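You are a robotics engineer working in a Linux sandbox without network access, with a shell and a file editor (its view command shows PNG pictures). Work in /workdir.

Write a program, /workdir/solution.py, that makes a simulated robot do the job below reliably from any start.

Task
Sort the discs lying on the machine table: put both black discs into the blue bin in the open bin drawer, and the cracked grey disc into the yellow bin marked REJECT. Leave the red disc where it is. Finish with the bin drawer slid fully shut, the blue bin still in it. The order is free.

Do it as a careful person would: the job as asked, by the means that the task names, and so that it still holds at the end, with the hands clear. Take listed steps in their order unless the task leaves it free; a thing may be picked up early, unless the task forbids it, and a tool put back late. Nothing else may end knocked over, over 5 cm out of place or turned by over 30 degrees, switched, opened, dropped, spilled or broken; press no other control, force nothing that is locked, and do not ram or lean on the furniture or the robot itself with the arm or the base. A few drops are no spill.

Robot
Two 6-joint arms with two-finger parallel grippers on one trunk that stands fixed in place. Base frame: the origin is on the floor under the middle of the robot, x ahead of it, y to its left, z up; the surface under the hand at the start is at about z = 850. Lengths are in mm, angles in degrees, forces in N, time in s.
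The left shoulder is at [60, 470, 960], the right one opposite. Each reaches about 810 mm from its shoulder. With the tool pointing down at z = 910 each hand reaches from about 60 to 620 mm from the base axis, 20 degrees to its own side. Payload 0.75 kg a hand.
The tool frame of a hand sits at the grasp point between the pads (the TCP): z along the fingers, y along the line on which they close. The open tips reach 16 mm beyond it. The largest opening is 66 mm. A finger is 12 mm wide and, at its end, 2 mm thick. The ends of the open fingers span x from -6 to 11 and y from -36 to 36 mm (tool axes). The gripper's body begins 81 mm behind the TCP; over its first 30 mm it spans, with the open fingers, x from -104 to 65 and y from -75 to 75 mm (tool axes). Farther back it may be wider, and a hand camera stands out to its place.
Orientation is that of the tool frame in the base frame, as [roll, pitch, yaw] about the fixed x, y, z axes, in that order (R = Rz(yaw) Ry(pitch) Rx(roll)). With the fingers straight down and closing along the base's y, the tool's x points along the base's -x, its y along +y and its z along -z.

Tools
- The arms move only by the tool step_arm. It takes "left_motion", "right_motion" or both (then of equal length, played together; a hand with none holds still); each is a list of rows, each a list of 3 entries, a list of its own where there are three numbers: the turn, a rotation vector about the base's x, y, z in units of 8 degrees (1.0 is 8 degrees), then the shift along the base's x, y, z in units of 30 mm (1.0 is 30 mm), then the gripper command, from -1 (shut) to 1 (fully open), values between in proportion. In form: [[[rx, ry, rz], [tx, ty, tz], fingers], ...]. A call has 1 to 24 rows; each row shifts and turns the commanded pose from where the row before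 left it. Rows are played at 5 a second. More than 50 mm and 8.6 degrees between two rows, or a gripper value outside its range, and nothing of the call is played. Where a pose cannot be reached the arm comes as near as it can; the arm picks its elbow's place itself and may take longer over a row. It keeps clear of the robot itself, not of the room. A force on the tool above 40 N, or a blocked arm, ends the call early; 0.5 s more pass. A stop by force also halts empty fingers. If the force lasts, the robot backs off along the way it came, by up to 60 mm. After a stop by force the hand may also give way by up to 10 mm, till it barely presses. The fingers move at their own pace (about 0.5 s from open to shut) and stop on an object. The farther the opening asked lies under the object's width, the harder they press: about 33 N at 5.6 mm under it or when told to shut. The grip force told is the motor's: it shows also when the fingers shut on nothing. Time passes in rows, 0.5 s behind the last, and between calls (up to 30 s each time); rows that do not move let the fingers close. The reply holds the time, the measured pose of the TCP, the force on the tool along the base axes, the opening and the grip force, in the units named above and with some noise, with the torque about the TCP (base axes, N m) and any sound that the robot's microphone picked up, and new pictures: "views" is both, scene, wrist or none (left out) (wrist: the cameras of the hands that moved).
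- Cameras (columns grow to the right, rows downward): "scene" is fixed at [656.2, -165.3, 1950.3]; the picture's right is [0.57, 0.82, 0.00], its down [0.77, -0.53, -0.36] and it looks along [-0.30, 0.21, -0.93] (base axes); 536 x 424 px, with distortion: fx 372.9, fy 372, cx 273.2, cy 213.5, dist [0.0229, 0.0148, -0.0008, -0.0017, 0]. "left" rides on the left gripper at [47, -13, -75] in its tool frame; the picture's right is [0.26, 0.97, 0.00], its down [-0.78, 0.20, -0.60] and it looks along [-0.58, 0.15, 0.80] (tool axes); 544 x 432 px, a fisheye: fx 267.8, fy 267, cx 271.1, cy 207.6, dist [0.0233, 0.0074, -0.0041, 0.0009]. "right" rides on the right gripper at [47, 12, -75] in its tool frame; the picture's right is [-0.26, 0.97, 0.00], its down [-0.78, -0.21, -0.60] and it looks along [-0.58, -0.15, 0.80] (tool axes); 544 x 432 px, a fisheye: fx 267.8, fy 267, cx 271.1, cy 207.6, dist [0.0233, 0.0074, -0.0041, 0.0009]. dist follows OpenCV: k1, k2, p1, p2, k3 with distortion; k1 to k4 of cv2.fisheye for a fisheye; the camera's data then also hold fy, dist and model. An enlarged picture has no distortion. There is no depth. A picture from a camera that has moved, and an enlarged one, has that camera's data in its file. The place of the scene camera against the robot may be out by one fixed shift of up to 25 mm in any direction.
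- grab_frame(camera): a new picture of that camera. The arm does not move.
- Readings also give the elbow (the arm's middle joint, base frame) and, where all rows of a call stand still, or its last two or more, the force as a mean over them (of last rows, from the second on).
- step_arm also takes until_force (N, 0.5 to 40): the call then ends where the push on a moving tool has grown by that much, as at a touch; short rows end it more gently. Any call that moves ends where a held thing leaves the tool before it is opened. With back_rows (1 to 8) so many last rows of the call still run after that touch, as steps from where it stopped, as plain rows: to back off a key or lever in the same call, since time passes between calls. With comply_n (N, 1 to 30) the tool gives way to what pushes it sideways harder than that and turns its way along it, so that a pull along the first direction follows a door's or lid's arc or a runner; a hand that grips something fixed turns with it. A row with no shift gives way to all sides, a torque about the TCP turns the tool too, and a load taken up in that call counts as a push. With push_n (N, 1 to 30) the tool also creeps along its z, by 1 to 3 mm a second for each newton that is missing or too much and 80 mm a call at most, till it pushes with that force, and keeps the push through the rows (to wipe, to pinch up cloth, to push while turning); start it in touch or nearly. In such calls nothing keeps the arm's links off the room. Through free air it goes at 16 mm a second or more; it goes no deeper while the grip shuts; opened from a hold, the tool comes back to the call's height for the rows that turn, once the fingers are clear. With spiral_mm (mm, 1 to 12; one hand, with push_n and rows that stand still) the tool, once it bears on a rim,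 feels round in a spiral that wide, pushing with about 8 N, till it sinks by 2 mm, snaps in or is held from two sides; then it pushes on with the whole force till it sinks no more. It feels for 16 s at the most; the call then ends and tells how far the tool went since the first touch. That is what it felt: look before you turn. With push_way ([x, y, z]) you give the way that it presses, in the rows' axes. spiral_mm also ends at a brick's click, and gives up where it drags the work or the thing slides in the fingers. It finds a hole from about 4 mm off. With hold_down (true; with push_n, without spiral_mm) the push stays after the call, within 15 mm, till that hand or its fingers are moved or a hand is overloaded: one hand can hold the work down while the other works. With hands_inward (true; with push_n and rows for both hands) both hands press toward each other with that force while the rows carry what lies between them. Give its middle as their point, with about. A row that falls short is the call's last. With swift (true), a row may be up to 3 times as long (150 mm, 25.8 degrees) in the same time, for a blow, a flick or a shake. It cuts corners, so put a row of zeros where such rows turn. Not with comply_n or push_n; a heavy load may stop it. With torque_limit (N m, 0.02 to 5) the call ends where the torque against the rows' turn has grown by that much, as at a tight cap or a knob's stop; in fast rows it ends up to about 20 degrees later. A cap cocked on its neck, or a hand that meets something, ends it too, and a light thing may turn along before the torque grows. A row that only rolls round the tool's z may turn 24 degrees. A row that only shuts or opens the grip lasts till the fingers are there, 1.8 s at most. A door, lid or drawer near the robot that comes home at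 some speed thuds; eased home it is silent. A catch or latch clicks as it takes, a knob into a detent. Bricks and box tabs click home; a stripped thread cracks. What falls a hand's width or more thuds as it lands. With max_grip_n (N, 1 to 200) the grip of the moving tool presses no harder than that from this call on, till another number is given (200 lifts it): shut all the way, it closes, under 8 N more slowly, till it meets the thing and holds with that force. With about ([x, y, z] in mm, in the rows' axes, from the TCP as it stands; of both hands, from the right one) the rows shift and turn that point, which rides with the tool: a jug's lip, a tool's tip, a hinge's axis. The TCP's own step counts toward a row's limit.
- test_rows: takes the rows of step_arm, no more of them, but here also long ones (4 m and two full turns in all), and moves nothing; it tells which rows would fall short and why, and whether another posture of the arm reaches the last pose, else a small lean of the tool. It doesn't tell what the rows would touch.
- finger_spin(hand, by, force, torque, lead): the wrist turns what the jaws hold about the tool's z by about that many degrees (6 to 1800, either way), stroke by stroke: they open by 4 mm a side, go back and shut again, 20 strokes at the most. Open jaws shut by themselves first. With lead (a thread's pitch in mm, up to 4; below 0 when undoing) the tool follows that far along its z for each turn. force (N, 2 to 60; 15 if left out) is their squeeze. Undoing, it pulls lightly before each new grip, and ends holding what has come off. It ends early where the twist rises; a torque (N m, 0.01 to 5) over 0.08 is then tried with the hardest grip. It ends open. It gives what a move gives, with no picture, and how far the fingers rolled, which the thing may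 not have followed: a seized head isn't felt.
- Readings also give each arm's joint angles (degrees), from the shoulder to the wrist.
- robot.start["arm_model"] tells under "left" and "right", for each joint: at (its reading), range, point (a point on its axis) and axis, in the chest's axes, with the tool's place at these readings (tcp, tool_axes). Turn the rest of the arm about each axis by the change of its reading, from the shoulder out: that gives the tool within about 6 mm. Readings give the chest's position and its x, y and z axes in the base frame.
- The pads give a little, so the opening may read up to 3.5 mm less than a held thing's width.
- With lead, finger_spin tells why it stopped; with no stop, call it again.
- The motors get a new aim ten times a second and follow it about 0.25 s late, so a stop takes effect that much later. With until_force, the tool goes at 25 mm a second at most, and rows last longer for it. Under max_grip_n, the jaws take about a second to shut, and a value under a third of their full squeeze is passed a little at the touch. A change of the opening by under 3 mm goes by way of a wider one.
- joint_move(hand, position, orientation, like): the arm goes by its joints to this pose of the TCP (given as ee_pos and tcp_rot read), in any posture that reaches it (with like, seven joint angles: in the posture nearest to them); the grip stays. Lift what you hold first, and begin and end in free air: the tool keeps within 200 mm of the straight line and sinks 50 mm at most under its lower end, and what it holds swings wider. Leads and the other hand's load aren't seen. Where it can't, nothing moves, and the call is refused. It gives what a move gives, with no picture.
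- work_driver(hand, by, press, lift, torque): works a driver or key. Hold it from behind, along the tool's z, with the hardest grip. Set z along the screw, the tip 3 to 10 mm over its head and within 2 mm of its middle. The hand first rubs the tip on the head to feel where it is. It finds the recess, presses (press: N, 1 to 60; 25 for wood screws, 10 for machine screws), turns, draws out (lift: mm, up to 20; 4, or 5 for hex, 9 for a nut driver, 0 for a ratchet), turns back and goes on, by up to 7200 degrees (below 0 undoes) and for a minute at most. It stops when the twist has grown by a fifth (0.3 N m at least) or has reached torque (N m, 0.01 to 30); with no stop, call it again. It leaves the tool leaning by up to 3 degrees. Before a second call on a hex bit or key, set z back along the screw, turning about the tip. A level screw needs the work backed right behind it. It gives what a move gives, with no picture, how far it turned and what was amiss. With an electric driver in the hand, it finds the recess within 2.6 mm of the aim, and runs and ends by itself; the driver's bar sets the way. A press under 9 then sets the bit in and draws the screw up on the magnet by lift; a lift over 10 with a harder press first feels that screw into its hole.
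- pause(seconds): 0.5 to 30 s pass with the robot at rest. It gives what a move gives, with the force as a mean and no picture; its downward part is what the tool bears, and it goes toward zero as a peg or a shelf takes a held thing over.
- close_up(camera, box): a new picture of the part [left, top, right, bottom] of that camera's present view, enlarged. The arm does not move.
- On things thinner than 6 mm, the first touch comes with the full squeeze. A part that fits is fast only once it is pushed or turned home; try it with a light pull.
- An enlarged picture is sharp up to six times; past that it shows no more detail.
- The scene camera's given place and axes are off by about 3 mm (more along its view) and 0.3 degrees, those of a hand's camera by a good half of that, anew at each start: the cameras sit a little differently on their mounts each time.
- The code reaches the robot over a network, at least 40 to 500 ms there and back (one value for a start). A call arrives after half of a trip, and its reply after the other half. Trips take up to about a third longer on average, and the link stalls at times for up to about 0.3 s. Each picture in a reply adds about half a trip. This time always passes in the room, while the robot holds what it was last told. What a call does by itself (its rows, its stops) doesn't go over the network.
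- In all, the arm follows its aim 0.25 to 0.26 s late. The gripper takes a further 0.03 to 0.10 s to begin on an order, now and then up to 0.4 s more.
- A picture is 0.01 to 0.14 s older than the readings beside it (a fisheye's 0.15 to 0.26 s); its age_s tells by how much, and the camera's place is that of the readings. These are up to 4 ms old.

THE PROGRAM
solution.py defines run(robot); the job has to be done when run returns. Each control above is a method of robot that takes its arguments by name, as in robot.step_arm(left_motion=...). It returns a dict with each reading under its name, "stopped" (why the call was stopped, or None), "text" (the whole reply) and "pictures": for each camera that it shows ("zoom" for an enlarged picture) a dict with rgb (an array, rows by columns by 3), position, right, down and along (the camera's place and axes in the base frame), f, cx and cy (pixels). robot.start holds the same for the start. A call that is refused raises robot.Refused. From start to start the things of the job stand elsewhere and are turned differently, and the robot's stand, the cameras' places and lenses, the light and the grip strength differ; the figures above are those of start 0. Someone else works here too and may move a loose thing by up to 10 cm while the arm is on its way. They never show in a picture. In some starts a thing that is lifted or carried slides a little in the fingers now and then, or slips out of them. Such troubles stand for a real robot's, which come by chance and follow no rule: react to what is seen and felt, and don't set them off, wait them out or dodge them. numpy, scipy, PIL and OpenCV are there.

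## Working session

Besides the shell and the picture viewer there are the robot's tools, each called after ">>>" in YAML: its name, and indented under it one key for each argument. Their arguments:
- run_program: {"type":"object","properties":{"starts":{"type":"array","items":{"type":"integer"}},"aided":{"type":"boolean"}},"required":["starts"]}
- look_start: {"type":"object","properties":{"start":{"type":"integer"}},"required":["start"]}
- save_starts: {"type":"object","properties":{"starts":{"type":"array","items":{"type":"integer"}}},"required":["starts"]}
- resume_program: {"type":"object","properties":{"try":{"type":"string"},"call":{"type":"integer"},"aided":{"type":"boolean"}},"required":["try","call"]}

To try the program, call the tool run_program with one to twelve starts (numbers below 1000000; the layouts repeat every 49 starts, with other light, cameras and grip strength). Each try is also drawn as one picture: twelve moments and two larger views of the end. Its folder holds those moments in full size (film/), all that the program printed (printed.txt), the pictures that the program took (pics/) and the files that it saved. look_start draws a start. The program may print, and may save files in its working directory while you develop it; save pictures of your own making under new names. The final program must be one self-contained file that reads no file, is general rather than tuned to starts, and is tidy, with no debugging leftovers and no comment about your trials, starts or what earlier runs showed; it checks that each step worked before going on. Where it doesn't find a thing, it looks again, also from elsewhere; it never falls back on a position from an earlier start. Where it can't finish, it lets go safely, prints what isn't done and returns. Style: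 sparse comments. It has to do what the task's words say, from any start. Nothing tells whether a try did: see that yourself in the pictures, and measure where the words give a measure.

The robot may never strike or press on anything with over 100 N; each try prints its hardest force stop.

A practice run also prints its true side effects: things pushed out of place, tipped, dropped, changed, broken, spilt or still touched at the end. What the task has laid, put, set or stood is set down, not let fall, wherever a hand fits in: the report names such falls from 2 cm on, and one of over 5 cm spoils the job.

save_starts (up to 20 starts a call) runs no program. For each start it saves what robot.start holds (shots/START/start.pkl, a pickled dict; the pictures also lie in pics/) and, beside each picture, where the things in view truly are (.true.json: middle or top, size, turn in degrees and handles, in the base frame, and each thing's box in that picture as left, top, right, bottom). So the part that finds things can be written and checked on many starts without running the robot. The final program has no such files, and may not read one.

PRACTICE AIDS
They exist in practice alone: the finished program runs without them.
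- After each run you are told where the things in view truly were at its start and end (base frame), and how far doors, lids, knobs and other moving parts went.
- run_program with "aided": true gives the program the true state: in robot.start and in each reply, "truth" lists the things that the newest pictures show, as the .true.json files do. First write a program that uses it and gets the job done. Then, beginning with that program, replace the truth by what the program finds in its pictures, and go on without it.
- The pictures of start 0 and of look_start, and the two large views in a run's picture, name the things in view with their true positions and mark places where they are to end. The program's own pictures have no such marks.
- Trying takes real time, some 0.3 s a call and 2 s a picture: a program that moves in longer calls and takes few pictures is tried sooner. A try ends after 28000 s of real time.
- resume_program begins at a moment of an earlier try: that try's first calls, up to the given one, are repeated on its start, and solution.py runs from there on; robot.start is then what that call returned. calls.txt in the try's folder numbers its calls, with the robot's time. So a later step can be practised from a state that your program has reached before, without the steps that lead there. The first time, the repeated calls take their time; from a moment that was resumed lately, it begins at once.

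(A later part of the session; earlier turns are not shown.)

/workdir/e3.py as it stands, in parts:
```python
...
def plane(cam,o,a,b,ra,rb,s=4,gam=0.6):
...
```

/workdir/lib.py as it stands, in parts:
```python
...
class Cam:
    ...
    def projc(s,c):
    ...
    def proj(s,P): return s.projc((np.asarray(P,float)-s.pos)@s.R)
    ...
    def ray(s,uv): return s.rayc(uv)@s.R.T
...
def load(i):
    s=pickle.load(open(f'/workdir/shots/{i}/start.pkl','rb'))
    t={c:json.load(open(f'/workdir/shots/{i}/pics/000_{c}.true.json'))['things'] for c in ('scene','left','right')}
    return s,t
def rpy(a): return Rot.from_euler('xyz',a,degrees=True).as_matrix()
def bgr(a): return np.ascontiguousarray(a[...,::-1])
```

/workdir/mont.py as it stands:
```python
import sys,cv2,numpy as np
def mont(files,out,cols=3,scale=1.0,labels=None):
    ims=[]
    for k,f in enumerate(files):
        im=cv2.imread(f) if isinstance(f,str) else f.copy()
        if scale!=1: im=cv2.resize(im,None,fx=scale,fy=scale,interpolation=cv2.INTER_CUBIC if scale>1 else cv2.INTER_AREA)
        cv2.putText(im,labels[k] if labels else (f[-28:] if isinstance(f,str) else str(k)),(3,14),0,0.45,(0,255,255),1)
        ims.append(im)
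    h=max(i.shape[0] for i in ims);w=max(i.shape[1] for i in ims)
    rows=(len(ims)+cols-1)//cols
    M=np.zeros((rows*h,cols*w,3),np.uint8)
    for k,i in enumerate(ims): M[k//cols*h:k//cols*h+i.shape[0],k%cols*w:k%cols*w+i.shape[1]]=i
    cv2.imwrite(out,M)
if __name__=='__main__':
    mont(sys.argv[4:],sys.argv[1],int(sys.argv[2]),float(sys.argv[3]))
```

>>> run_program:
  starts: [0,3,7,11]
  aided: true

```text
start 0: the program ran to its end; ended at 44 s after 29 calls; force stops 0; side effects: none; picture: runs/005_start0/film.png
truly, at the start (base frame, mm): black disc middle [495.0, 53.0, 852.0], turned 77.0 degrees; blue bin middle [663.0, 337.0, 902.0], turned -90.0 degrees; black disc middle [328.0, 158.0, 852.0], turned -112.0 degrees; grey disc middle [319.0, 54.0, 852.0], turned -84.0 degrees; parts bin middle [353.0, -143.0, 889.0], turned -5.0 degrees; bin drawer middle [649.0, 200.0, 884.0], slid to 170.0 (shut 0.0, open 170.0); red disc middle [362.0, 450.0, 852.0], turned -90.0 degrees
truly, at the end (base frame, mm): black disc middle [495.0, 53.0, 852.0], turned 77.0 degrees; blue bin middle [663.0, 337.0, 902.0], turned -90.0 degrees; black disc middle [328.0, 158.0, 852.0], turned -112.0 degrees; grey disc middle [319.0, 54.0, 852.0], turned -84.0 degrees; parts bin middle [353.0, -143.0, 889.0], turned -5.0 degrees; bin drawer middle [649.0, 200.0, 884.0], slid to 170.0 (shut 0.0, open 170.0); red disc middle [362.0, 450.0, 852.0], turned -90.0 degrees
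truly, parts that move: bin drawer slides from 0 (shut) to 170 (open) mm: 170 at the start, 170 to 170 on the way, 170 at the end; second cupboard door turns from 0 (shut) to 110 (open) degrees: 0 at the start, 0 to 0 on the way, 0 at the end; first cupboard door turns from 0 (shut) to 110 (open) degrees: 0 at the start, 0 to 0 on the way, 0 at the end
park right t 0.9 cmd [ 280. -470. 1150.] err [ 3.7 -0.7 -1.2] rot [-0.   0.7 -0. ] F [10.3, 1.3, 9.4] w 66.1 0.2 None
park left t 3.1 cmd [ 280.  470. 1150.] err [ 3.6 -2.4  0.8] rot [-0.4  0.  -0.1] F [11.1, -1.6, 8.4] w 66.0 0.1 None
over left t 6.3 cmd [ 328.  158. 1050.] err [-2.1  5.   0.5] rot [0.4 0.4 0.1] F [-9.6, 12.3, -5.8] w 66.0 0.1 None
z940 left t 8.0 cmd [328. 158. 940.] err [-0.7  2.1  4.6] rot [-0.2 -0.2  0.1] F [2.2, -2.6, 7.1] w 66.0 0.1 None
z900 left t 9.9 cmd [328. 158. 900.] err [-0.6  2.4  4.5] rot [-0.3 -0.4  0.1] F [3.1, -2.2, 6.6] w 66.0 0.1 None
roll left t 11.6 cmd [328. 158. 895.] err [-3.2  4.6  1. ] rot [-0.2 -0.4  0.2] F [-9.0, 11.7, -2.2] w 66.0 0.0 None
up left t 14.1 cmd [ 328.  158. 1050.] err [  0.2  -1.5 -15. ] rot [ 1.7  1.  -0.1] F [-0.9, -1.1, -8.3] w 66.0 0.0 None
park left t 17.1 cmd [ 280.  470. 1100.] err [ 1.6 -1.5  0.7] rot [-0.2  0.3  0. ] F [9.5, -0.9, 4.4] w 66.0 0.0 None
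over left t 20.9 cmd [ 319.   54. 1050.] err [-0.8  3.9 -0.8] rot [ 0.5 -0.2 -0.2] F [-11.7, 19.6, -10.5] w 66.0 0.1 None
z940 left t 22.7 cmd [319.  54. 940.] err [-1.4  3.1  2.1] rot [ 0.1 -0.5 -0.2] F [2.5, -5.2, 6.0] w 66.0 0.1 None
z900 left t 24.6 cmd [319.  54. 900.] err [-1.8  3.4  3. ] rot [-0.1 -0.6 -0.3] F [3.0, -3.3, 6.6] w 66.0 0.1 None
roll left t 26.2 cmd [319.  54. 895.] err [-2.5  7.1 -0.7] rot [ 0.  -0.5 -0.1] F [-9.7, 18.1, -2.9] w 66.0 0.0 None
up left t 29.1 cmd [ 319.   54. 1050.] err [ -1.2   0.5 -17.9] rot [ 2.2  0.5 -0.1] F [-3.5, 2.7, -9.0] w 66.0 0.0 None
park left t 33.0 cmd [ 280.  470. 1100.] err [ 2.3  0.  -2.5] rot [-0.6  0.4  0.2] F [7.6, -0.9, -1.2] w 66.0 0.1 None
over left t 34.5 cmd [ 362.  450. 1050.] err [-5.4  3.9  1.5] rot [-0.5  0.3  0.5] F [-11.1, 1.4, -6.6] w 66.0 0.1 None
z940 left t 36.3 cmd [362. 450. 940.] err [-1.9  2.1  5.4] rot [-0.5 -0.5 -0.1] F [1.8, -0.9, 6.6] w 66.0 0.1 None
z900 left t 38.1 cmd [362. 450. 900.] err [-3.   2.5  5.1] rot [-0.5 -0.4  0. ] F [2.3, 0.9, 7.3] w 66.0 0.0 None
roll left t 39.8 cmd [362. 450. 895.] err [-1.9  2.2  5. ] rot [-0.7 -0.4 -0. ] F [3.2, 0.5, 6.9] w 66.0 0.1 None
up left t 42.3 cmd [ 362.  450. 1050.] err [-0.9  1.2 -8.7] rot [-0.4  1.5 -0.2] F [1.3, -1.6, -8.5] w 66.0 0.2 None
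park left t 43.9 cmd [ 280.  470. 1100.] err [2.8 0.8 0.6] rot [-0.6  0.  -0.7] F [10.9, -1.5, 5.3] w 66.0 0.0 None

start 3: the program ran to its end; ended at 50 s after 38 calls; force stops 0; side effects: none; picture: runs/005_start3/film.png
truly, at the start (base frame, mm): black disc middle [331.0, 83.0, 852.0], turned 40.0 degrees; blue bin middle [663.0, 337.0, 902.0], turned -90.0 degrees; black disc middle [450.0, 260.0, 852.0], turned 70.0 degrees; grey disc middle [337.0, -57.0, 852.0], turned -82.0 degrees; parts bin middle [486.0, -314.0, 889.0], turned -14.0 degrees; bin drawer middle [649.0, 200.0, 884.0], slid to 170.0 (shut 0.0, open 170.0); red disc middle [397.0, 400.0, 852.0], turned -90.0 degrees
truly, at the end (base frame, mm): black disc middle [331.0, 83.0, 852.0], turned 40.0 degrees; blue bin middle [663.0, 337.0, 902.0], turned -90.0 degrees; black disc middle [450.0, 260.0, 852.0], turned 70.0 degrees; grey disc middle [337.0, -57.0, 852.0], turned -82.0 degrees; parts bin middle [486.0, -314.0, 889.0], turned -14.0 degrees; bin drawer middle [649.0, 200.0, 884.0], slid to 170.0 (shut 0.0, open 170.0); red disc middle [397.0, 400.0, 852.0], turned -90.0 degrees; top machine drawer middle [379.0, -495.0, 692.0], slid to 0.0 (shut 0.0, open 360.0)
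truly, parts that move: bin drawer slides from 0 (shut) to 170 (open) mm: 170 at the start, 170 to 170 on the way, 170 at the end; second cupboard door turns from 0 (shut) to 110 (open) degrees: 0 at the start, 0 to 0 on the way, 0 at the end; top machine drawer slides from 0 (shut) to 360 (open) mm: 0 at the start, 0 to 0 on the way, 0 at the end
6, -2.2, 5.9] w 65.8 0.1 None
roll left t 10.7 cmd [331.  83. 895.] err [-2.7  3.6  0.1] rot [-0.2 -0.2  0.1] F [-9.5, 14.7, -1.9] w 65.8 0.1 None
up left t 12.7 cmd [ 331.   83. 1050.] err [ -1.3  -1.1 -19.7] rot [1.9 0.7 0.2] F [-0.1, -1.4, -7.7] w 65.8 0.0 None
park left t 16.1 cmd [ 280.  470. 1100.] err [ 2.4 -0.3  0.2] rot [-0.5  0.3 -0.1] F [10.3, -1.0, 3.0] w 65.8 0.1 None
over left t 18.7 cmd [ 450.  260. 1050.] err [-1.8  1.8  0.3] rot [ 0.6 -0.2 -0.2] F [-15.1, 8.0, -7.9] w 65.8 0.0 None
z940 left t 20.3 cmd [450. 260. 940.] err [-1.6  0.6  4.1] rot [ 0.3 -0.6 -0.2] F [1.5, -0.7, 6.6] w 65.8 0.1 None
z900 left t 21.7 cmd [450. 260. 900.] err [-1.6  0.6  5. ] rot [ 0.2 -0.6 -0.3] F [1.8, -1.9, 6.3] w 65.8 0.1 None
roll left t 22.8 cmd [450. 260. 895.] err [-3.6  2.8  0.8] rot [ 0.1 -0.4 -0.1] F [-13.7, 8.3, -2.2] w 65.8 0.0 None
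up left t 24.8 cmd [ 450.  260. 1050.] err [  0.4  -0.6 -17.1] rot [ 1.7  1.3 -0. ] F [0.8, -1.5, -6.8] w 65.8 0.1 None
park left t 27.4 cmd [ 280.  470. 1100.] err [3.  0.  1.7] rot [-0.5  0.4  0. ] F [11.3, 0.0, 6.0] w 65.8 0.0 None
over right t 30.9 cmd [ 337.  -57. 1050.] err [-0.7 -2.8 -3.6] rot [-0.4 -0.2 -0.3] F [-12.8, -20.2, -9.7] w 65.6 0.1 None
z940 right t 32.5 cmd [337. -57. 940.] err [-1.1 -1.7 -2.3] rot [-0.4 -0.3 -0.2] F [3.6, 5.3, 5.1] w 65.6 0.1 None
z900 right t 33.9 cmd [337. -57. 900.] err [-1.4 -1.6  1.1] rot [-0.1 -0.4 -0.1] F [1.9, 2.6, 6.2] w 65.6 0.1 None
roll right t 35.0 cmd [337. -57. 895.] err [ -2.7  -3.4 -14.5] rot [-1.9  0.4 -0.2] F [9.0, 14.7, -0.2] w 65.6 0.0 None
up right t 37.0 cmd [ 337.  -57. 1050.] err [ 0.1 -1.8 -6.9] rot [-0.5 -0.1 -0.3] F [-11.4, -18.4, -8.0] w 65.6 0.1 None
park right t 40.4 cmd [ 280. -470. 1100.] err [ 4.   2.  -1.1] rot [-0.   0.5  0.4] F [11.6, 0.2, 4.7] w 65.6 0.0 None
over left t 42.1 cmd [ 397.  400. 1050.] err [-6.2  2.1  1.7] rot [ 0.1 -0.   0. ] F [-10.7, 2.9, -4.7] w 65.8 0.0 None
z940 left t 43.7 cmd [397. 400. 940.] err [-2.8  0.8  5.1] rot [-0.1 -0.9  0. ] F [1.0, -0.1, 5.8] w 65.8 0.0 None
z900 left t 45.0 cmd [397. 400. 900.] err [-2.4  1.5  5.6] rot [-0.1 -0.9  0.1] F [0.7, -0.6, 6.6] w 65.8 0.0 None
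roll left t 46.2 cmd [397. 400. 895.] err [-2.9  1.8  4.8] rot [-0.4 -0.9  0.2] F [-2.2, 1.8, 4.0] w 65.8 0.1 None
up left t 48.1 cmd [ 397.  400. 1050.] err [ -0.3   0.6 -10.4] rot [0.5 1.2 0. ] F [1.9, -1.0, -8.3] w 65.8 0.1 None
park left t 49.9 cmd [ 280.  470. 1100.] err [ 3.9 -0.2  0.8] rot [-0.6  0.4  0.4] F [10.7, -0.8, 5.6] w 65.8 0.1 None

start 7: the program ran to its end; ended at 46 s after 29 calls; force stops 0; side effects: none; picture: runs/005_start7/film.png
truly, at the start (base frame, mm): black disc middle [447.0, 9.0, 852.0], turned 62.0 degrees; blue bin middle [663.0, 337.0, 902.0], turned -90.0 degrees; black disc middle [266.0, 325.0, 852.0], turned -109.0 degrees; grey disc middle [273.0, 4.0, 852.0], turned -127.0 degrees; parts bin middle [374.0, -272.0, 889.0], turned -50.0 degrees; bin drawer middle [649.0, 200.0, 884.0], slid to 170.0 (shut 0.0, open 170.0); red disc middle [315.0, 400.0, 852.0], turned -90.0 degrees
truly, at the end (base frame, mm): black disc middle [447.0, 9.0, 852.0], turned 62.0 degrees; blue bin middle [663.0, 337.0, 902.0], turned -90.0 degrees; black disc middle [266.0, 325.0, 852.0], turned -109.0 degrees; grey disc middle [273.0, 4.0, 852.0], turned -127.0 degrees; parts bin middle [374.0, -272.0, 889.0], turned -50.0 degrees; bin drawer middle [649.0, 200.0, 884.0], slid to 170.0 (shut 0.0, open 170.0); red disc middle [315.0, 400.0, 852.0], turned -90.0 degrees
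truly, parts that move: bin drawer slides from 0 (shut) to 170 (open) mm: 170 at the start, 170 to 170 on the way, 170 at the end; second cupboard door turns from 0 (shut) to 110 (open) degrees: 0 at the start, 0 to 0 on the way, 0 at the end; first cupboard door turns from 0 (shut) to 110 (open) degrees: 0 at the start, 0 to 0 on the way, 0 at the end
park right t 0.9 cmd [ 280. -470. 1150.] err [ 1.7  0.5 -1. ] rot [-0.   0.6 -0. ] F [9.7, -0.2, 10.4] w 66.3 0.0 None
park left t 3.8 cmd [ 280.  470. 1150.] err [ 1.5 -1.1  3. ] rot [-0.7  0.3 -0.1] F [9.3, -0.4, 5.2] w 66.0 0.0 None
over left t 5.8 cmd [ 266.  325. 1050.] err [-4.  -0.6  7.6] rot [-0.8 -0.6  0.2] F [0.3, 0.7, 6.2] w 66.0 0.0 None
z940 left t 7.7 cmd [266. 325. 940.] err [-0.3 -1.5  7. ] rot [-0.7 -0.6  0.2] F [0.0, -1.5, 7.4] w 66.0 0.0 None
z900 left t 9.8 cmd [266. 325. 900.] err [-1.7 -0.2  6. ] rot [-0.7 -0.6  0.2] F [0.3, -0.6, 7.2] w 66.0 0.1 None
roll left t 11.8 cmd [266. 325. 895.] err [-2.9  1.3  3.3] rot [-0.8 -0.2 -0. ] F [-8.3, 6.9, -1.4] w 66.0 0.1 None
up left t 14.5 cmd [ 266.  325. 1050.] err [-1.7  1.  -3.5] rot [ 0.6  0.5 -0.1] F [2.6, -2.0, -6.9] w 66.0 0.0 None
park left t 16.6 cmd [ 280.  470. 1100.] err [ 0.6  2.1 -3.1] rot [-0.4  0.8 -0.1] F [2.8, -0.7, -8.4] w 66.0 0.1 None
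over left t 20.6 cmd [ 273.    4. 1050.] err [-3.8  4.4 -0.3] rot [ 0.6 -0.9 -0.1] F [-9.6, 21.6, -9.8] w 66.0 0.0 None
z940 left t 22.6 cmd [273.   4. 940.] err [-1.5  1.1 -3.4] rot [ 1.6 -0.5 -0.2] F [5.4, -10.8, 3.7] w 66.0 0.0 None
z900 left t 24.7 cmd [273.   4. 900.] err [-2.   2.8  4.1] rot [ 0.6 -0.9 -0.4] F [1.0, -2.3, 5.5] w 66.0 0.1 None
roll left t 26.6 cmd [273.   4. 895.] err [-1.1  4.9 -0.7] rot [ 0.4 -0.7  0.1] F [-7.9, 18.8, -2.1] w 66.0 0.0 None
up left t 29.4 cmd [ 273.    4. 1050.] err [ -1.5  -1.6 -15.6] rot [ 2.3 -0.4 -0. ] F [-2.7, 5.0, -7.4] w 66.0 0.0 None
park left t 33.4 cmd [ 280.  470. 1100.] err [ 0.  -1.  -2.5] rot [-0.6  0.8 -0.2] F [6.8, -0.2, -1.9] w 66.0 0.0 None
over left t 35.3 cmd [ 315.  400. 1050.] err [-2.8  1.7  6.3] rot [-0.4 -1.  -0.1] F [0.4, 0.3, 6.0] w 66.0 0.1 None
z940 left t 37.1 cmd [315. 400. 940.] err [-4.7  1.4  7.4] rot [-0.4 -1.   0. ] F [0.3, -0.3, 7.2] w 66.0 0.1 None
z900 left t 39.2 cmd [315. 400. 900.] err [-2.6  1.6  6. ] rot [-0.3 -1.1  0.1] F [0.1, -0.4, 7.3] w 66.0 0.1 None
roll left t 41.2 cmd [315. 400. 895.] err [-3.8  2.3  4.3] rot [-0.6 -0.8 -0. ] F [-5.3, 3.4, 1.6] w 66.0 0.1 None
up left t 43.9 cmd [ 315.  400. 1050.] err [ 2.1 -2.1 -4. ] rot [0.4 0.6 0. ] F [2.5, -1.0, -6.8] w 66.0 0.2 None
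park left t 45.8 cmd [ 280.  470. 1100.] err [ 1.7 -1.3 -3.3] rot [-0.9  1.1  0.1] F [2.7, -0.5, -7.0] w 66.0 0.0 None

start 11: the program ran to its end; ended at 44 s after 29 calls; force stops 0; side effects: none; picture: runs/005_start11/film.png
truly, at the start (base frame, mm): black disc middle [476.0, -166.0, 852.0], turned -104.0 degrees; blue bin middle [663.0, 337.0, 902.0], turned -90.0 degrees; black disc middle [271.0, 21.0, 852.0], turned 138.0 degrees; grey disc middle [349.0, -259.0, 852.0], turned -15.0 degrees; parts bin middle [447.0, -405.0, 889.0], turned 179.0 degrees; bin drawer middle [649.0, 200.0, 884.0], slid to 170.0 (shut 0.0, open 170.0); red disc middle [362.0, 267.0, 852.0], turned -90.0 degrees
truly, at the end (base frame, mm): black disc middle [476.0, -166.0, 852.0], turned -104.0 degrees; blue bin middle [663.0, 337.0, 902.0], turned -90.0 degrees; black disc middle [271.0, 21.0, 852.0], turned 138.0 degrees; grey disc middle [349.0, -259.0, 852.0], turned -15.0 degrees; parts bin middle [447.0, -405.0, 889.0], turned 179.0 degrees; bin drawer middle [649.0, 200.0, 884.0], slid to 170.0 (shut 0.0, open 170.0); red disc middle [362.0, 267.0, 852.0], turned -90.0 degrees; top machine drawer middle [379.0, -495.0, 692.0], slid to 0.0 (shut 0.0, open 360.0)
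truly, parts that move: bin drawer slides from 0 (shut) to 170 (open) mm: 170 at the start, 170 to 170 on the way, 170 at the end; second cupboard door turns from 0 (shut) to 110 (open) degrees: 0 at the start, 0 to 0 on the way, 0 at the end; top machine drawer slides from 0 (shut) to 360 (open) mm: 0 at the start, 0 to 0 on the way, 0 at the end; lower machine drawer slides from 0 (shut) to 360 (open) mm: 0 at the start, 0 to 0 on the way, 0 at the end
park right t 2.8 cmd [ 280. -470. 1150.] err [ 3.4 -0.1  2.9] rot [0.6 0.3 0.1] F [10.8, 0.2, 7.7] w 66.2 0.1 None
park left t 6.1 cmd [ 280.  470. 1150.] err [ 3.7 -0.1  3. ] rot [-1.   0.9  0. ] F [7.9, -0.9, 1.8] w 65.9 0.1 None
over left t 10.0 cmd [ 271.   21. 1050.] err [-1.4  3.8  1.8] rot [-0.1 -0.1 -0. ] F [-9.8, 21.3, -11.3] w 65.9 0.0 None
z940 left t 11.7 cmd [271.  21. 940.] err [-2.1  3.  -1.5] rot [ 0.4  0.1 -0. ] F [6.5, -12.7, 3.9] w 65.9 0.0 None
z900 left t 13.2 cmd [271.  21. 900.] err [-1.9  2.4  7.1] rot [-0.6 -0.3 -0. ] F [1.3, -5.1, 8.1] w 65.9 0.0 None
roll left t 14.6 cmd [271.  21. 895.] err [-2.5  5.5  2.9] rot [-0.6 -0.1 -0.1] F [-7.9, 19.1, -2.6] w 65.9 0.0 None
up left t 16.9 cmd [ 271.   21. 1050.] err [ -1.4   0.1 -12.2] rot [ 1.4  0.3 -0. ] F [-3.4, 5.5, -8.4] w 65.9 0.1 None
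park left t 20.8 cmd [ 280.  470. 1100.] err [1.9 0.7 1. ] rot [-1.  1.  0.] F [4.9, -0.6, -4.0] w 65.9 0.0 None
over right t 23.2 cmd [ 349. -259. 1050.] err [-3.5 -5.5  3.3] rot [-0.4 -0.1  0. ] F [-10.3, -7.6, -5.5] w 66.2 0.0 None
z940 right t 24.9 cmd [ 349. -259.  940.] err [-1.2 -2.   7.6] rot [ 0.2 -0.9  0. ] F [2.7, -0.5, 5.9] w 66.2 0.1 None
z900 right t 26.5 cmd [ 349. -259.  900.] err [-0.9 -1.7  7.1] rot [ 0.2 -0.9  0.1] F [1.4, 0.7, 7.5] w 66.2 0.0 None
roll right t 27.9 cmd [ 349. -259.  895.] err [-2.  -1.9  1.7] rot [-0.3 -0.2  0.2] F [6.5, 5.2, 1.4] w 66.2 0.1 None
up right t 30.1 cmd [ 349. -259. 1050.] err [ -0.3  -2.1 -10.6] rot [-0.7  1.  -0.2] F [2.6, 0.6, -7.6] w 66.2 0.0 None
park right t 32.3 cmd [ 280. -470. 1100.] err [2.2 0.  1.8] rot [ 0.7  0.3 -0.1] F [11.1, 0.5, 5.7] w 66.2 0.1 None
over left t 34.6 cmd [ 362.  267. 1050.] err [-3.7  5.7  3.2] rot [ 0.2 -0.4  0.1] F [-11.3, 7.5, -6.5] w 65.9 0.2 None
z940 left t 36.3 cmd [362. 267. 940.] err [-1.3  3.3  9.6] rot [-0.2 -1.   0.2] F [2.2, 0.1, 6.8] w 65.9 0.1 None
z900 left t 37.9 cmd [362. 267. 900.] err [-1.4  3.2  9.2] rot [-0.3 -0.9  0.1] F [1.7, -1.5, 6.6] w 65.9 0.1 None
roll left t 39.3 cmd [362. 267. 895.] err [-4.   5.1  5.4] rot [-0.2 -0.3  0.2] F [-11.1, 9.3, -1.4] w 65.9 0.1 None
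up left t 41.4 cmd [ 362.  267. 1050.] err [-0.7  1.9 -7.8] rot [ 1.   0.7 -0.1] F [-2.0, -0.7, -8.8] w 65.9 0.1 None
park left t 43.7 cmd [ 280.  470. 1100.] err [3.1 0.7 5.3] rot [-1.   0.1  0.1] F [11.0, -1.2, 7.1] w 65.9 0.1 None
```

```bash
cd /workdir; cat > e4.py <<'E'
from lib import *
from mont import mont
ims=[];lab=[]
for s in (0,3,7,11):
    L=pickle.load(open(f'runs/005_start{s}/log.pkl','rb'))
    for i,(t,r) in enumerate(L):
        if t[0]=='zoom' and L[i-1][0]=='z900' and t[2]['name']!='red disc':
            ims.append(bgr(r['pictures']['zoom']['rgb']));lab.append(f'{s} {i}')
mont(ims[:8],'v/a.png',4,0.7,lab)
E
python3 e4.py
```

```text
(no output)
```

View /workdir/v/a.png

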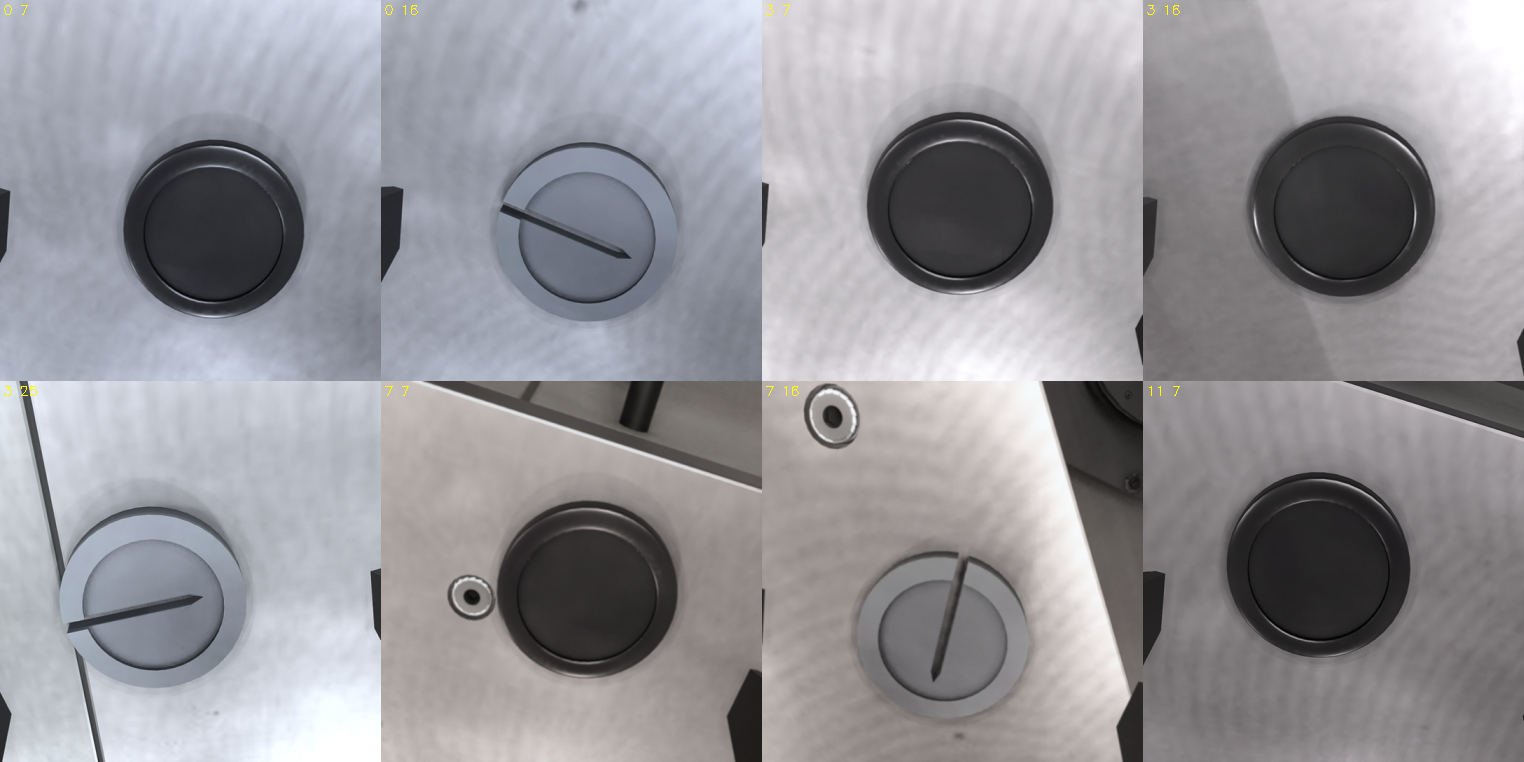

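```bash
cd /workdir; cat > manh.py <<'E'
from lib import *
LSD=cv2.createLineSegmentDetector(cv2.LSD_REFINE_STD,0.8)
def finger_pts(w,sg):
    prof=[(0,-5,5,0,2),(50,-25,15,3,25),(62,-32,22,4,27),(75,-35,22,5,28),(92,-30,16,5,28)]
    return np.array([[x,sg*(w/2+y),16-h] for h,x0,x1,y0,y1 in prof for x in (x0,x1) for y in (y0,y1)],float)
def hand_mask(cam,p,R,w,grow=9):
    m=np.zeros(cam.rgb.shape[:2],np.uint8)
    for sg in (1,-1):
        P=finger_pts(w,sg)
        for k in range(4):
            Q=P[4*k:4*k+8]; Q=np.concatenate([Q*a+np.roll(Q,j,0)*(1-a) for a in (0,.25,.5) for j in (1,2,4)])
            uv=cam.proj(p+Q@R.T); cv2.fillConvexPoly(m,cv2.convexHull(uv.astype(np.int32)),1)
    V,U=np.mgrid[:m.shape[0],:m.shape[1]]
    d=cam.ray(np.stack([U,V],-1).astype(float))@R
    m[(d[...,2]<0.06*np.abs(d[...,0])+0.03)]=1
    m[np.hypot(U-cam.cx,V-cam.cy)>285]=1
    return cv2.dilate(m,np.ones((grow,grow),np.uint8))>0
def segments(cam,mask):
    g=cv2.cvtColor(cam.rgb,cv2.COLOR_RGB2GRAY); g=(255*(g/255.)**0.7).astype(np.float32)
    f=300.;W=900;H=700
    U,V=np.meshgrid(np.arange(W)-W/2,np.arange(H)-H/2+40)
    uv=cam.projc(np.stack([U,V,np.full_like(U,f)],-1)).astype(np.float32)
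    im=np.clip(cv2.remap(g,uv[...,0],uv[...,1],cv2.INTER_CUBIC),0,255).astype(np.uint8)
    bad=cv2.remap(mask.astype(np.uint8),uv[...,0],uv[...,1],cv2.INTER_NEAREST,borderValue=1)
    bad[(uv[...,0]<3)|(uv[...,0]>cam.rgb.shape[1]-4)|(uv[...,1]<3)|(uv[...,1]>cam.rgb.shape[0]-4)]=1
    S=LSD.detect(im)[0].reshape(-1,2,2).astype(float)
    t=np.linspace(0,1,9)[None,:,None]; q=np.round(S[:,:1]*(1-t)+S[:,1:]*t).astype(int)
    S=S[bad[q[...,1].clip(0,H-1),q[...,0].clip(0,W-1)].mean(1)<0.3]
    r=np.concatenate([S-[W/2,H/2-40],np.full((len(S),2,1),f)],-1); r/=np.linalg.norm(r,axis=-1,keepdims=True)
    n=np.cross(r[:,0],r[:,1]); ln=np.linalg.norm(n,axis=1); k=ln>0.04
    return (n[k]/ln[k,None])@cam.R.T,ln[k],S[k],im
def manhattan(n,ln,sig0=4):
    sig=np.radians(0.35+0.06/ln)
    g=np.radians(np.arange(-9,9.1,1.)); W=np.stack(np.meshgrid(g,g,g,indexing='ij'),-1).reshape(-1,3)
    Rs=Rot.from_rotvec(W).as_matrix().astype(np.float32)
    e=np.abs(np.einsum('kij,nj->kni',Rs,n.astype(np.float32))).min(-1)
    sc=(np.exp(-0.5*(e/(sig+np.radians(.3)))**2)*ln).sum(1)-0.01*(W**2).sum(1)/np.radians(sig0)**2
    w=W[sc.argmax()]
    for _ in range(8):
        m=n@Rot.from_rotvec(w).as_matrix().T; ax=np.abs(m).argmin(1); r=m[np.arange(len(m)),ax]
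        J=np.cross(m,np.eye(3)[ax]); wt=1/sig**2/(1+(r/sig/1.2)**2)**2
        A=(J*wt[:,None]).T@J+np.eye(3)/np.radians(sig0)**2
        w=w-np.linalg.solve(A,(J*wt[:,None]).T@r+w/np.radians(sig0)**2)
    return w,np.sqrt(np.diag(np.linalg.inv(A))),ax,np.abs(r)<1.5*sig
if __name__=='__main__':
    from mont import mont
    np.set_printoptions(precision=1,suppress=True,linewidth=200,floatmode='fixed',sign=' ')
    ims=[]
    for s in (0,3,7,11):
        L=pickle.load(open(f'runs/005_start{s}/log.pkl','rb'))
        for i,(t,r) in enumerate(L):
            if t in('z940','z900','roll'):
                side=list(r['pictures'])[0]; cam=Cam(r['pictures'][side])
                m=hand_mask(cam,np.array(r[side+'_ee_pos']),rpy(r[side+'_tcp_rot']),r[side+'_gripper_width'])
                n,ln,S,im=segments(cam,m); w,sd,ax,inl=manhattan(n,ln)
                if t=='z940': print(); print(s,side[0],L[i+1][0][2]['name'][:3],int(r[side+'_tcp_rot'][2])%360-180,end=' ')
                print(np.degrees(w),np.degrees(sd),end=' | ')
                if t=='z900':
                    im=cv2.cvtColor(im,cv2.COLOR_GRAY2BGR)
                    for q,a,o in zip(S,ax,inl): cv2.line(im,tuple(q[0].astype(int)),tuple(q[1].astype(int)),[(0,0,255),(0,255,0),(255,0,0)][a] if o else (0,255,255),2)
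                    ims.append(im)
    mont(ims[:9],'v/a.png',3,0.6)
E
python3 manh.py
```

```text
0 l bla 1 [-3.6  1.6  4.4] [ 0.2  0.4  0.3] | [-3.8 -6.7  4.7] [ 0.2  0.7  0.4] | [-3.3  5.0  5.1] [ 0.2  2.1  0.4] | 
0 l gre 10 [-3.3  1.9  4.0] [ 0.2  0.4  0.2] | [-3.2  2.0  4.5] [ 0.2  0.5  0.3] | [-3.4  2.0  4.3] [ 0.2  0.6  0.3] | 
0 l red -14 [-3.8 -1.2  4.9] [ 0.2  0.5  0.3] | [-3.4 -2.1  5.8] [ 0.3  0.8  0.6] | [-3.9 -1.1  5.6] [ 0.3  0.7  0.4] | 
3 l bla 1 [ 0.6 -1.3  0.4] [ 0.2  0.4  0.3] | [ 0.4 -1.0 -0.1] [ 0.2  0.6  0.5] | [ 0.2 -0.5 -0.5] [ 0.3  0.9  1.0] | 
3 l bla 58 [ 0.6 -1.0  0.3] [ 0.2  0.2  0.2] | [ 0.6 -0.9  0.1] [ 0.3  0.2  0.3] | [ 0.4 -1.0  0.2] [ 0.3  0.3  0.3] | 
3 r gre 12 [ 1.4 -2.7 -0.8] [ 0.2  0.6  0.2] | [ 1.5 -2.5 -0.7] [ 0.2  0.6  0.2] | [ 1.4 -2.2 -0.7] [ 0.2  0.6  0.2] | 
3 l red 36 [ 0.8 -0.9  0.0] [ 0.3  0.3  0.4] | [ 0.9 -0.8 -0.2] [ 0.4  0.3  0.6] | [ 0.5 -0.7 -0.4] [ 0.3  0.3  0.6] | 
7 l bla 1 [-1.2 -1.8  0.6] [ 0.2  0.3  0.2] | [-1.2 -1.7  0.5] [ 0.2  0.3  0.2] | [-1.6 -1.7  0.7] [ 0.2  0.3  0.2] | 
7 l gre 52 [-2.2 -3.1  0.7] [ 0.3  0.4  0.2] | [-2.2 -2.4  0.7] [ 0.3  0.4  0.2] | [-2.2 -2.1  0.7] [ 0.3  0.4  0.2] | 
7 l red 35 [-0.4 -2.2  0.7] [ 0.3  0.3  0.3] | [-0.2 -2.2  0.5] [ 0.3  0.3  0.3] | [-0.6 -2.0  0.5] [ 0.4  0.4  0.4] | 
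11 l bla 0 [ 2.0 -0.3  0.3] [ 0.2  0.3  0.1] | [ 1.8 -0.2  0.2] [ 0.2  0.3  0.1] | [ 1.7 -0.2  0.2] [ 0.2  0.3  0.1] | 
11 r gre -26 [-0.7 -1.8  6.5] [ 0.2  0.3  0.2] | [-0.5 -2.2  7.1] [ 0.2  0.4  0.5] | [-0.8 -1.9  6.5] [ 0.2  0.5  0.5] | 
11 l red 50 [ 1.7  0.8  0.1] [ 0.2  0.3  0.2] | [ 1.6  1.1  0.1] [ 0.3  0.4  0.3] | [ 1.9  0.4 -0.2] [ 0.4  0.4  0.5] | 
```

View /workdir/v/a.png

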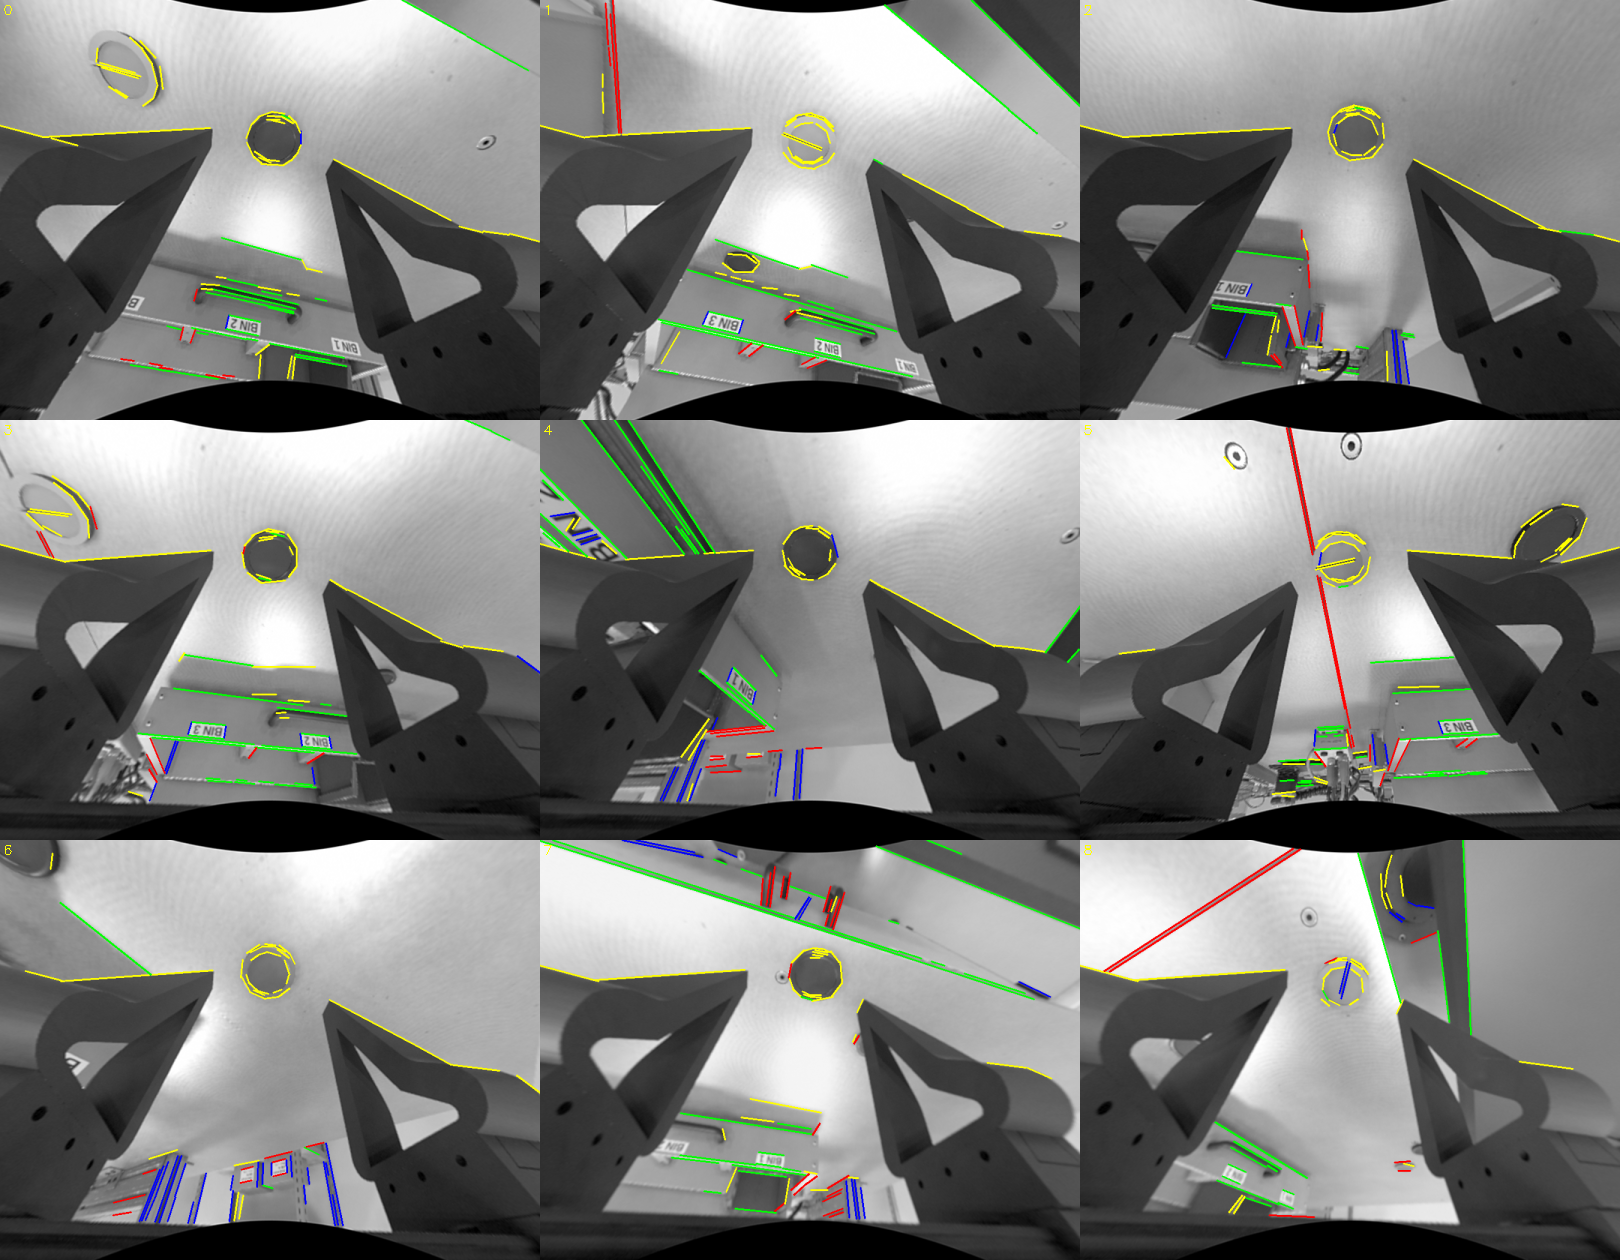

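```bash
cd /workdir; cat > kin.py <<'E'
from lib import *
J6=[0,1,3,4,5,6]
def fk(model,q):
    R=np.eye(3);t=np.array([0,0,960.]);ax=[];pt=[]
    for j in J6:
        a=np.array(model['axis'][j]);a=a/np.linalg.norm(a);p=np.array(model['point'][j])
        ax.append(R@a);pt.append(R@p+t)
        Q=Rot.from_rotvec(a*np.radians(q[j]-model['at'][j])).as_matrix()
        t=t+R@(p-Q@p);R=R@Q
    return R@model['tcp']+t,R@np.array(model['tool_axes']).T,np.array(ax),np.array(pt)
E
cat > e5.py <<'E'
from manh import *
from kin import *
np.set_printoptions(precision=1,suppress=True,linewidth=200,floatmode='fixed',sign=' ')
def disc_dark(r,zc,Rw,cam):
    g=cv2.cvtColor(zc.rgb,cv2.COLOR_RGB2GRAY).astype(float)
    m=(g<0.5*(np.median(g)+50)).astype(np.uint8); m=cv2.morphologyEx(m,cv2.MORPH_OPEN,np.ones((15,15)))
    cs=cv2.findContours(m,cv2.RETR_EXTERNAL,cv2.CHAIN_APPROX_NONE)[0]
    c=max(cs,key=cv2.contourArea)[:,0].astype(float)
    d=zc.ray(c)@Rw.T; q=d[:,:2]/-d[:,2:]
    A=np.c_[2*q,np.ones(len(q))];x=np.linalg.lstsq(A,(q**2).sum(1),rcond=None)[0]; rr=np.sqrt(x[2]+x[0]**2+x[1]**2)
    h=20.2/rr; return np.array([x[0]*h,x[1]*h,-h])
for s in (0,3,7,11):
    L=pickle.load(open(f'runs/005_start{s}/log.pkl','rb')); st=L[0][1]
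    for side in('left','right'):
        O=[]
        for i,(t,r) in enumerate(L):
            if t in('start','z940','z900','roll') and side in r['pictures']:
                cam=Cam(r['pictures'][side]);p=np.array(r[side+'_ee_pos']);R=rpy(r[side+'_tcp_rot'])
                m=hand_mask(cam,p,R,r[side+'_gripper_width'],15)
                n,ln,S,im=segments(cam,m); w,sd,ax,inl=manhattan(n,ln)
                P,RR,A,pt=fk(st['arm_model'][side],r[side+'_joint angles'])
                dp=None
                if t!='start' and L[i+1][0][2]['name']=='black disc':
                    Rw=Rot.from_rotvec(w).as_matrix()
                    v=disc_dark(r,Cam(L[i+1][1]['pictures']['zoom']),Rw,cam)
                    dp=np.array(L[i+1][0][2]['centre'])+[0,0,.5]-v+Rw@(p-cam.pos)-p
                O.append((t,w,sd,A,dp,np.cross(A,p-pt),np.linalg.norm(P-p),r[side+'_joint angles']))
        def res(d): return np.r_[np.concatenate([(o[3].T@d-o[1])/np.hypot(o[2],0.005) for o in O]),d/np.radians([1,1,1,3,3,3])]
        d=least_squares(res,np.zeros(6),loss='cauchy').x
        print(s,side,'offsets',np.degrees(d))
        for o in O:
            if o[0] in('start','z940','roll'): print('   ',o[0],np.degrees(o[1]),'res',np.degrees(o[1]-o[3].T@d),'dp',o[4],o[5].T@d if o[4] is not None else '')
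E
python3 e5.py
```

```text
0 left offsets [-0.2 -0.2 -0.2  3.8 -1.4  3.1]
    start [-4.1  0.7  2.4] res [-0.1 -0.2 -0.1] dp None 
    z940 [-3.6  1.6  4.4] res [ 0.0 -0.0 -0.1] dp [-4.1 -3.8  2.3] [ -4.5 -11.4   2.0]
    roll [-3.3  4.8  5.1] res [ 0.2  3.4  0.2] dp [-1.5 -3.6  3.6] [ -4.7 -11.0   1.1]
    z940 [-3.3  1.9  4.0] res [ 0.1 -0.4  0.0] dp None 
    roll [-3.3  1.9  4.3] res [ 0.0 -0.1 -0.1] dp None 
    z940 [-3.8 -1.1  5.0] res [-0.3  0.3  0.1] dp None 
    roll [-3.8 -1.1  5.5] res [-0.4  0.4  0.2] dp None 
0 right offsets [-0.0 -0.2 -0.2  4.0 -1.9  0.3]
    start [ 3.8 -2.2  0.9] res [ 0.0 -0.0 -0.0] dp None 
3 left offsets [-0.0 -0.0 -0.0 -1.1 -0.5  0.4]
    start [ 0.6 -1.1  0.6] res [ 0.2  0.0 -0.1] dp None 
    z940 [ 0.6 -1.3  0.4] res [ 0.4 -0.2  0.1] dp [-2.8 -2.8  2.1] [ 4.3  1.1  0.1]
    roll [ 0.2 -0.5 -0.5] res [ 0.0  0.7 -0.6] dp [-1.2 -2.2  2.5] [ 4.3  0.9  0.1]
    z940 [ 0.6 -1.0  0.3] res [-0.1 -0.1  0.1] dp [ 0.0 -2.2  1.6] [ 3.4  2.8  0.1]
    roll [ 0.5 -1.0  0.2] res [-0.2 -0.0  0.2] dp [ 0.5 -1.2 -0.9] [ 3.4  2.5  0.2]
    z940 [ 0.9 -0.9  0.0] res [-0.0 -0.2 -0.0] dp None 
    roll [ 0.4 -0.6 -0.4] res [-0.3  0.1 -0.3] dp None 
3 right offsets [-0.1 -0.2 -0.2 -1.2 -2.2  1.0]
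    start [-1.0 -2.6 -1.4] res [ 0.1 -0.1  0.0] dp None 
    z940 [ 1.4 -2.9 -0.8] res [-0.1 -0.5  0.0] dp None 
    roll [ 1.5 -2.2 -0.7] res [-0.0  0.1 -0.0] dp None 
7 left offsets [-0.1 -0.2 -0.2 -0.1 -1.9  0.6]
    start [-1.6 -1.4  0.7] res [ 0.0  0.2  0.0] dp None 
    z940 [-1.3 -1.7  0.6] res [-0.0  0.1 -0.1] dp [-4.9 -2.6  5.6] [ 6.6 -3.9  1.9]
    roll [-1.6 -1.7  0.7] res [-0.2  0.1  0.1] dp [-4.2 -3.5  4.7] [ 6.5 -4.6  1.5]
    z940 [-2.2 -3.3  0.7] res [-0.2 -2.3  0.0] dp None 
    roll [-2.2 -1.7  0.7] res [-0.2 -0.6  0.1] dp None 
    z940 [-0.4 -2.2  0.7] res [ 0.1  0.0  0.1] dp None 
    roll [-0.6 -2.0  0.5] res [ 0.0  0.2 -0.0] dp None 
7 right offsets [-0.0 -0.1 -0.1  1.8 -0.9  0.2]
    start [ 1.7 -1.0  0.3] res [ 0.0 -0.0 -0.0] dp None 
11 left offsets [-0.0  0.1  0.1 -1.1  1.4  0.5]
    start [ 2.0 -0.2  0.8] res [ 0.1 -0.1 -0.0] dp None 
    z940 [ 2.0 -0.2  0.3] res [ 0.1  0.0  0.0] dp [ 0.9  2.2  6.3] [ 1.2  6.4 -1.7]
    roll [ 1.7 -0.2  0.2] res [-0.2  0.1  0.0] dp [ 1.1  2.3  5.4] [ 1.2  6.5 -1.3]
    z940 [ 1.8  0.8  0.1] res [ 0.1  0.0  0.0] dp None 
    roll [ 3.1 -0.4 -1.6] res [ 1.4 -1.1 -1.6] dp None 
11 right offsets [ 0.2 -0.0 -0.0 -1.6 -0.9 -5.9]
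    start [-0.2 -1.6  5.7] res [-0.1  0.1  0.1] dp None 
    z940 [-0.7 -1.8  6.5] res [-0.0 -0.1 -0.1] dp None 
    roll [-0.8 -1.8  6.5] res [-0.2  0.2 -0.4] dp None 
```

```bash
cd /workdir; cat > e6.py <<'E'
from e3 import *
def scene_shift(i):
    s,t=load(i); c0=Cam(s['pictures']['scene'])
    P=np.array([x['centre'] for x in t['scene'] if 'disc' in x['name'] and 'box' in x]);U=np.array([[(x['box'][0]+x['box'][2])/2-0.5,(x['box'][1]+x['box'][3])/2-.5] for x in t['scene'] if 'disc' in x['name'] and 'box' in x])
    return least_squares(lambda d:np.r_[(c0.proj(P-d)-U).ravel(),d*0.02],np.zeros(3)).x
if __name__=='__main__':
    L=pickle.load(open('runs/003_start0/log.pkl','rb'))
    cam=Cam(L[1][1]['pictures']['zoom']); cam.pos+=scene_shift(0)
    X,Y=np.eye(3)[:2]
    ims=[plane(cam,np.array([500,200,z]),Y,X,(-220,260),(-30,280),1.7,1) for z in (886,917)]
    for i,z in ((7,917),(7,985)):
        s,t=load(i); c=Cam(s['pictures']['scene']); c.pos+=scene_shift(i)
        ims.append(plane(c,np.array([500,200,z]),Y,X,(-220,260),(-30,280),1.7,1))
    mont(ims,'v/a.png',2,1,['0:886','0:917','7:917','7:985'])
E
python3 e6.py
```

```text
(no output)
```

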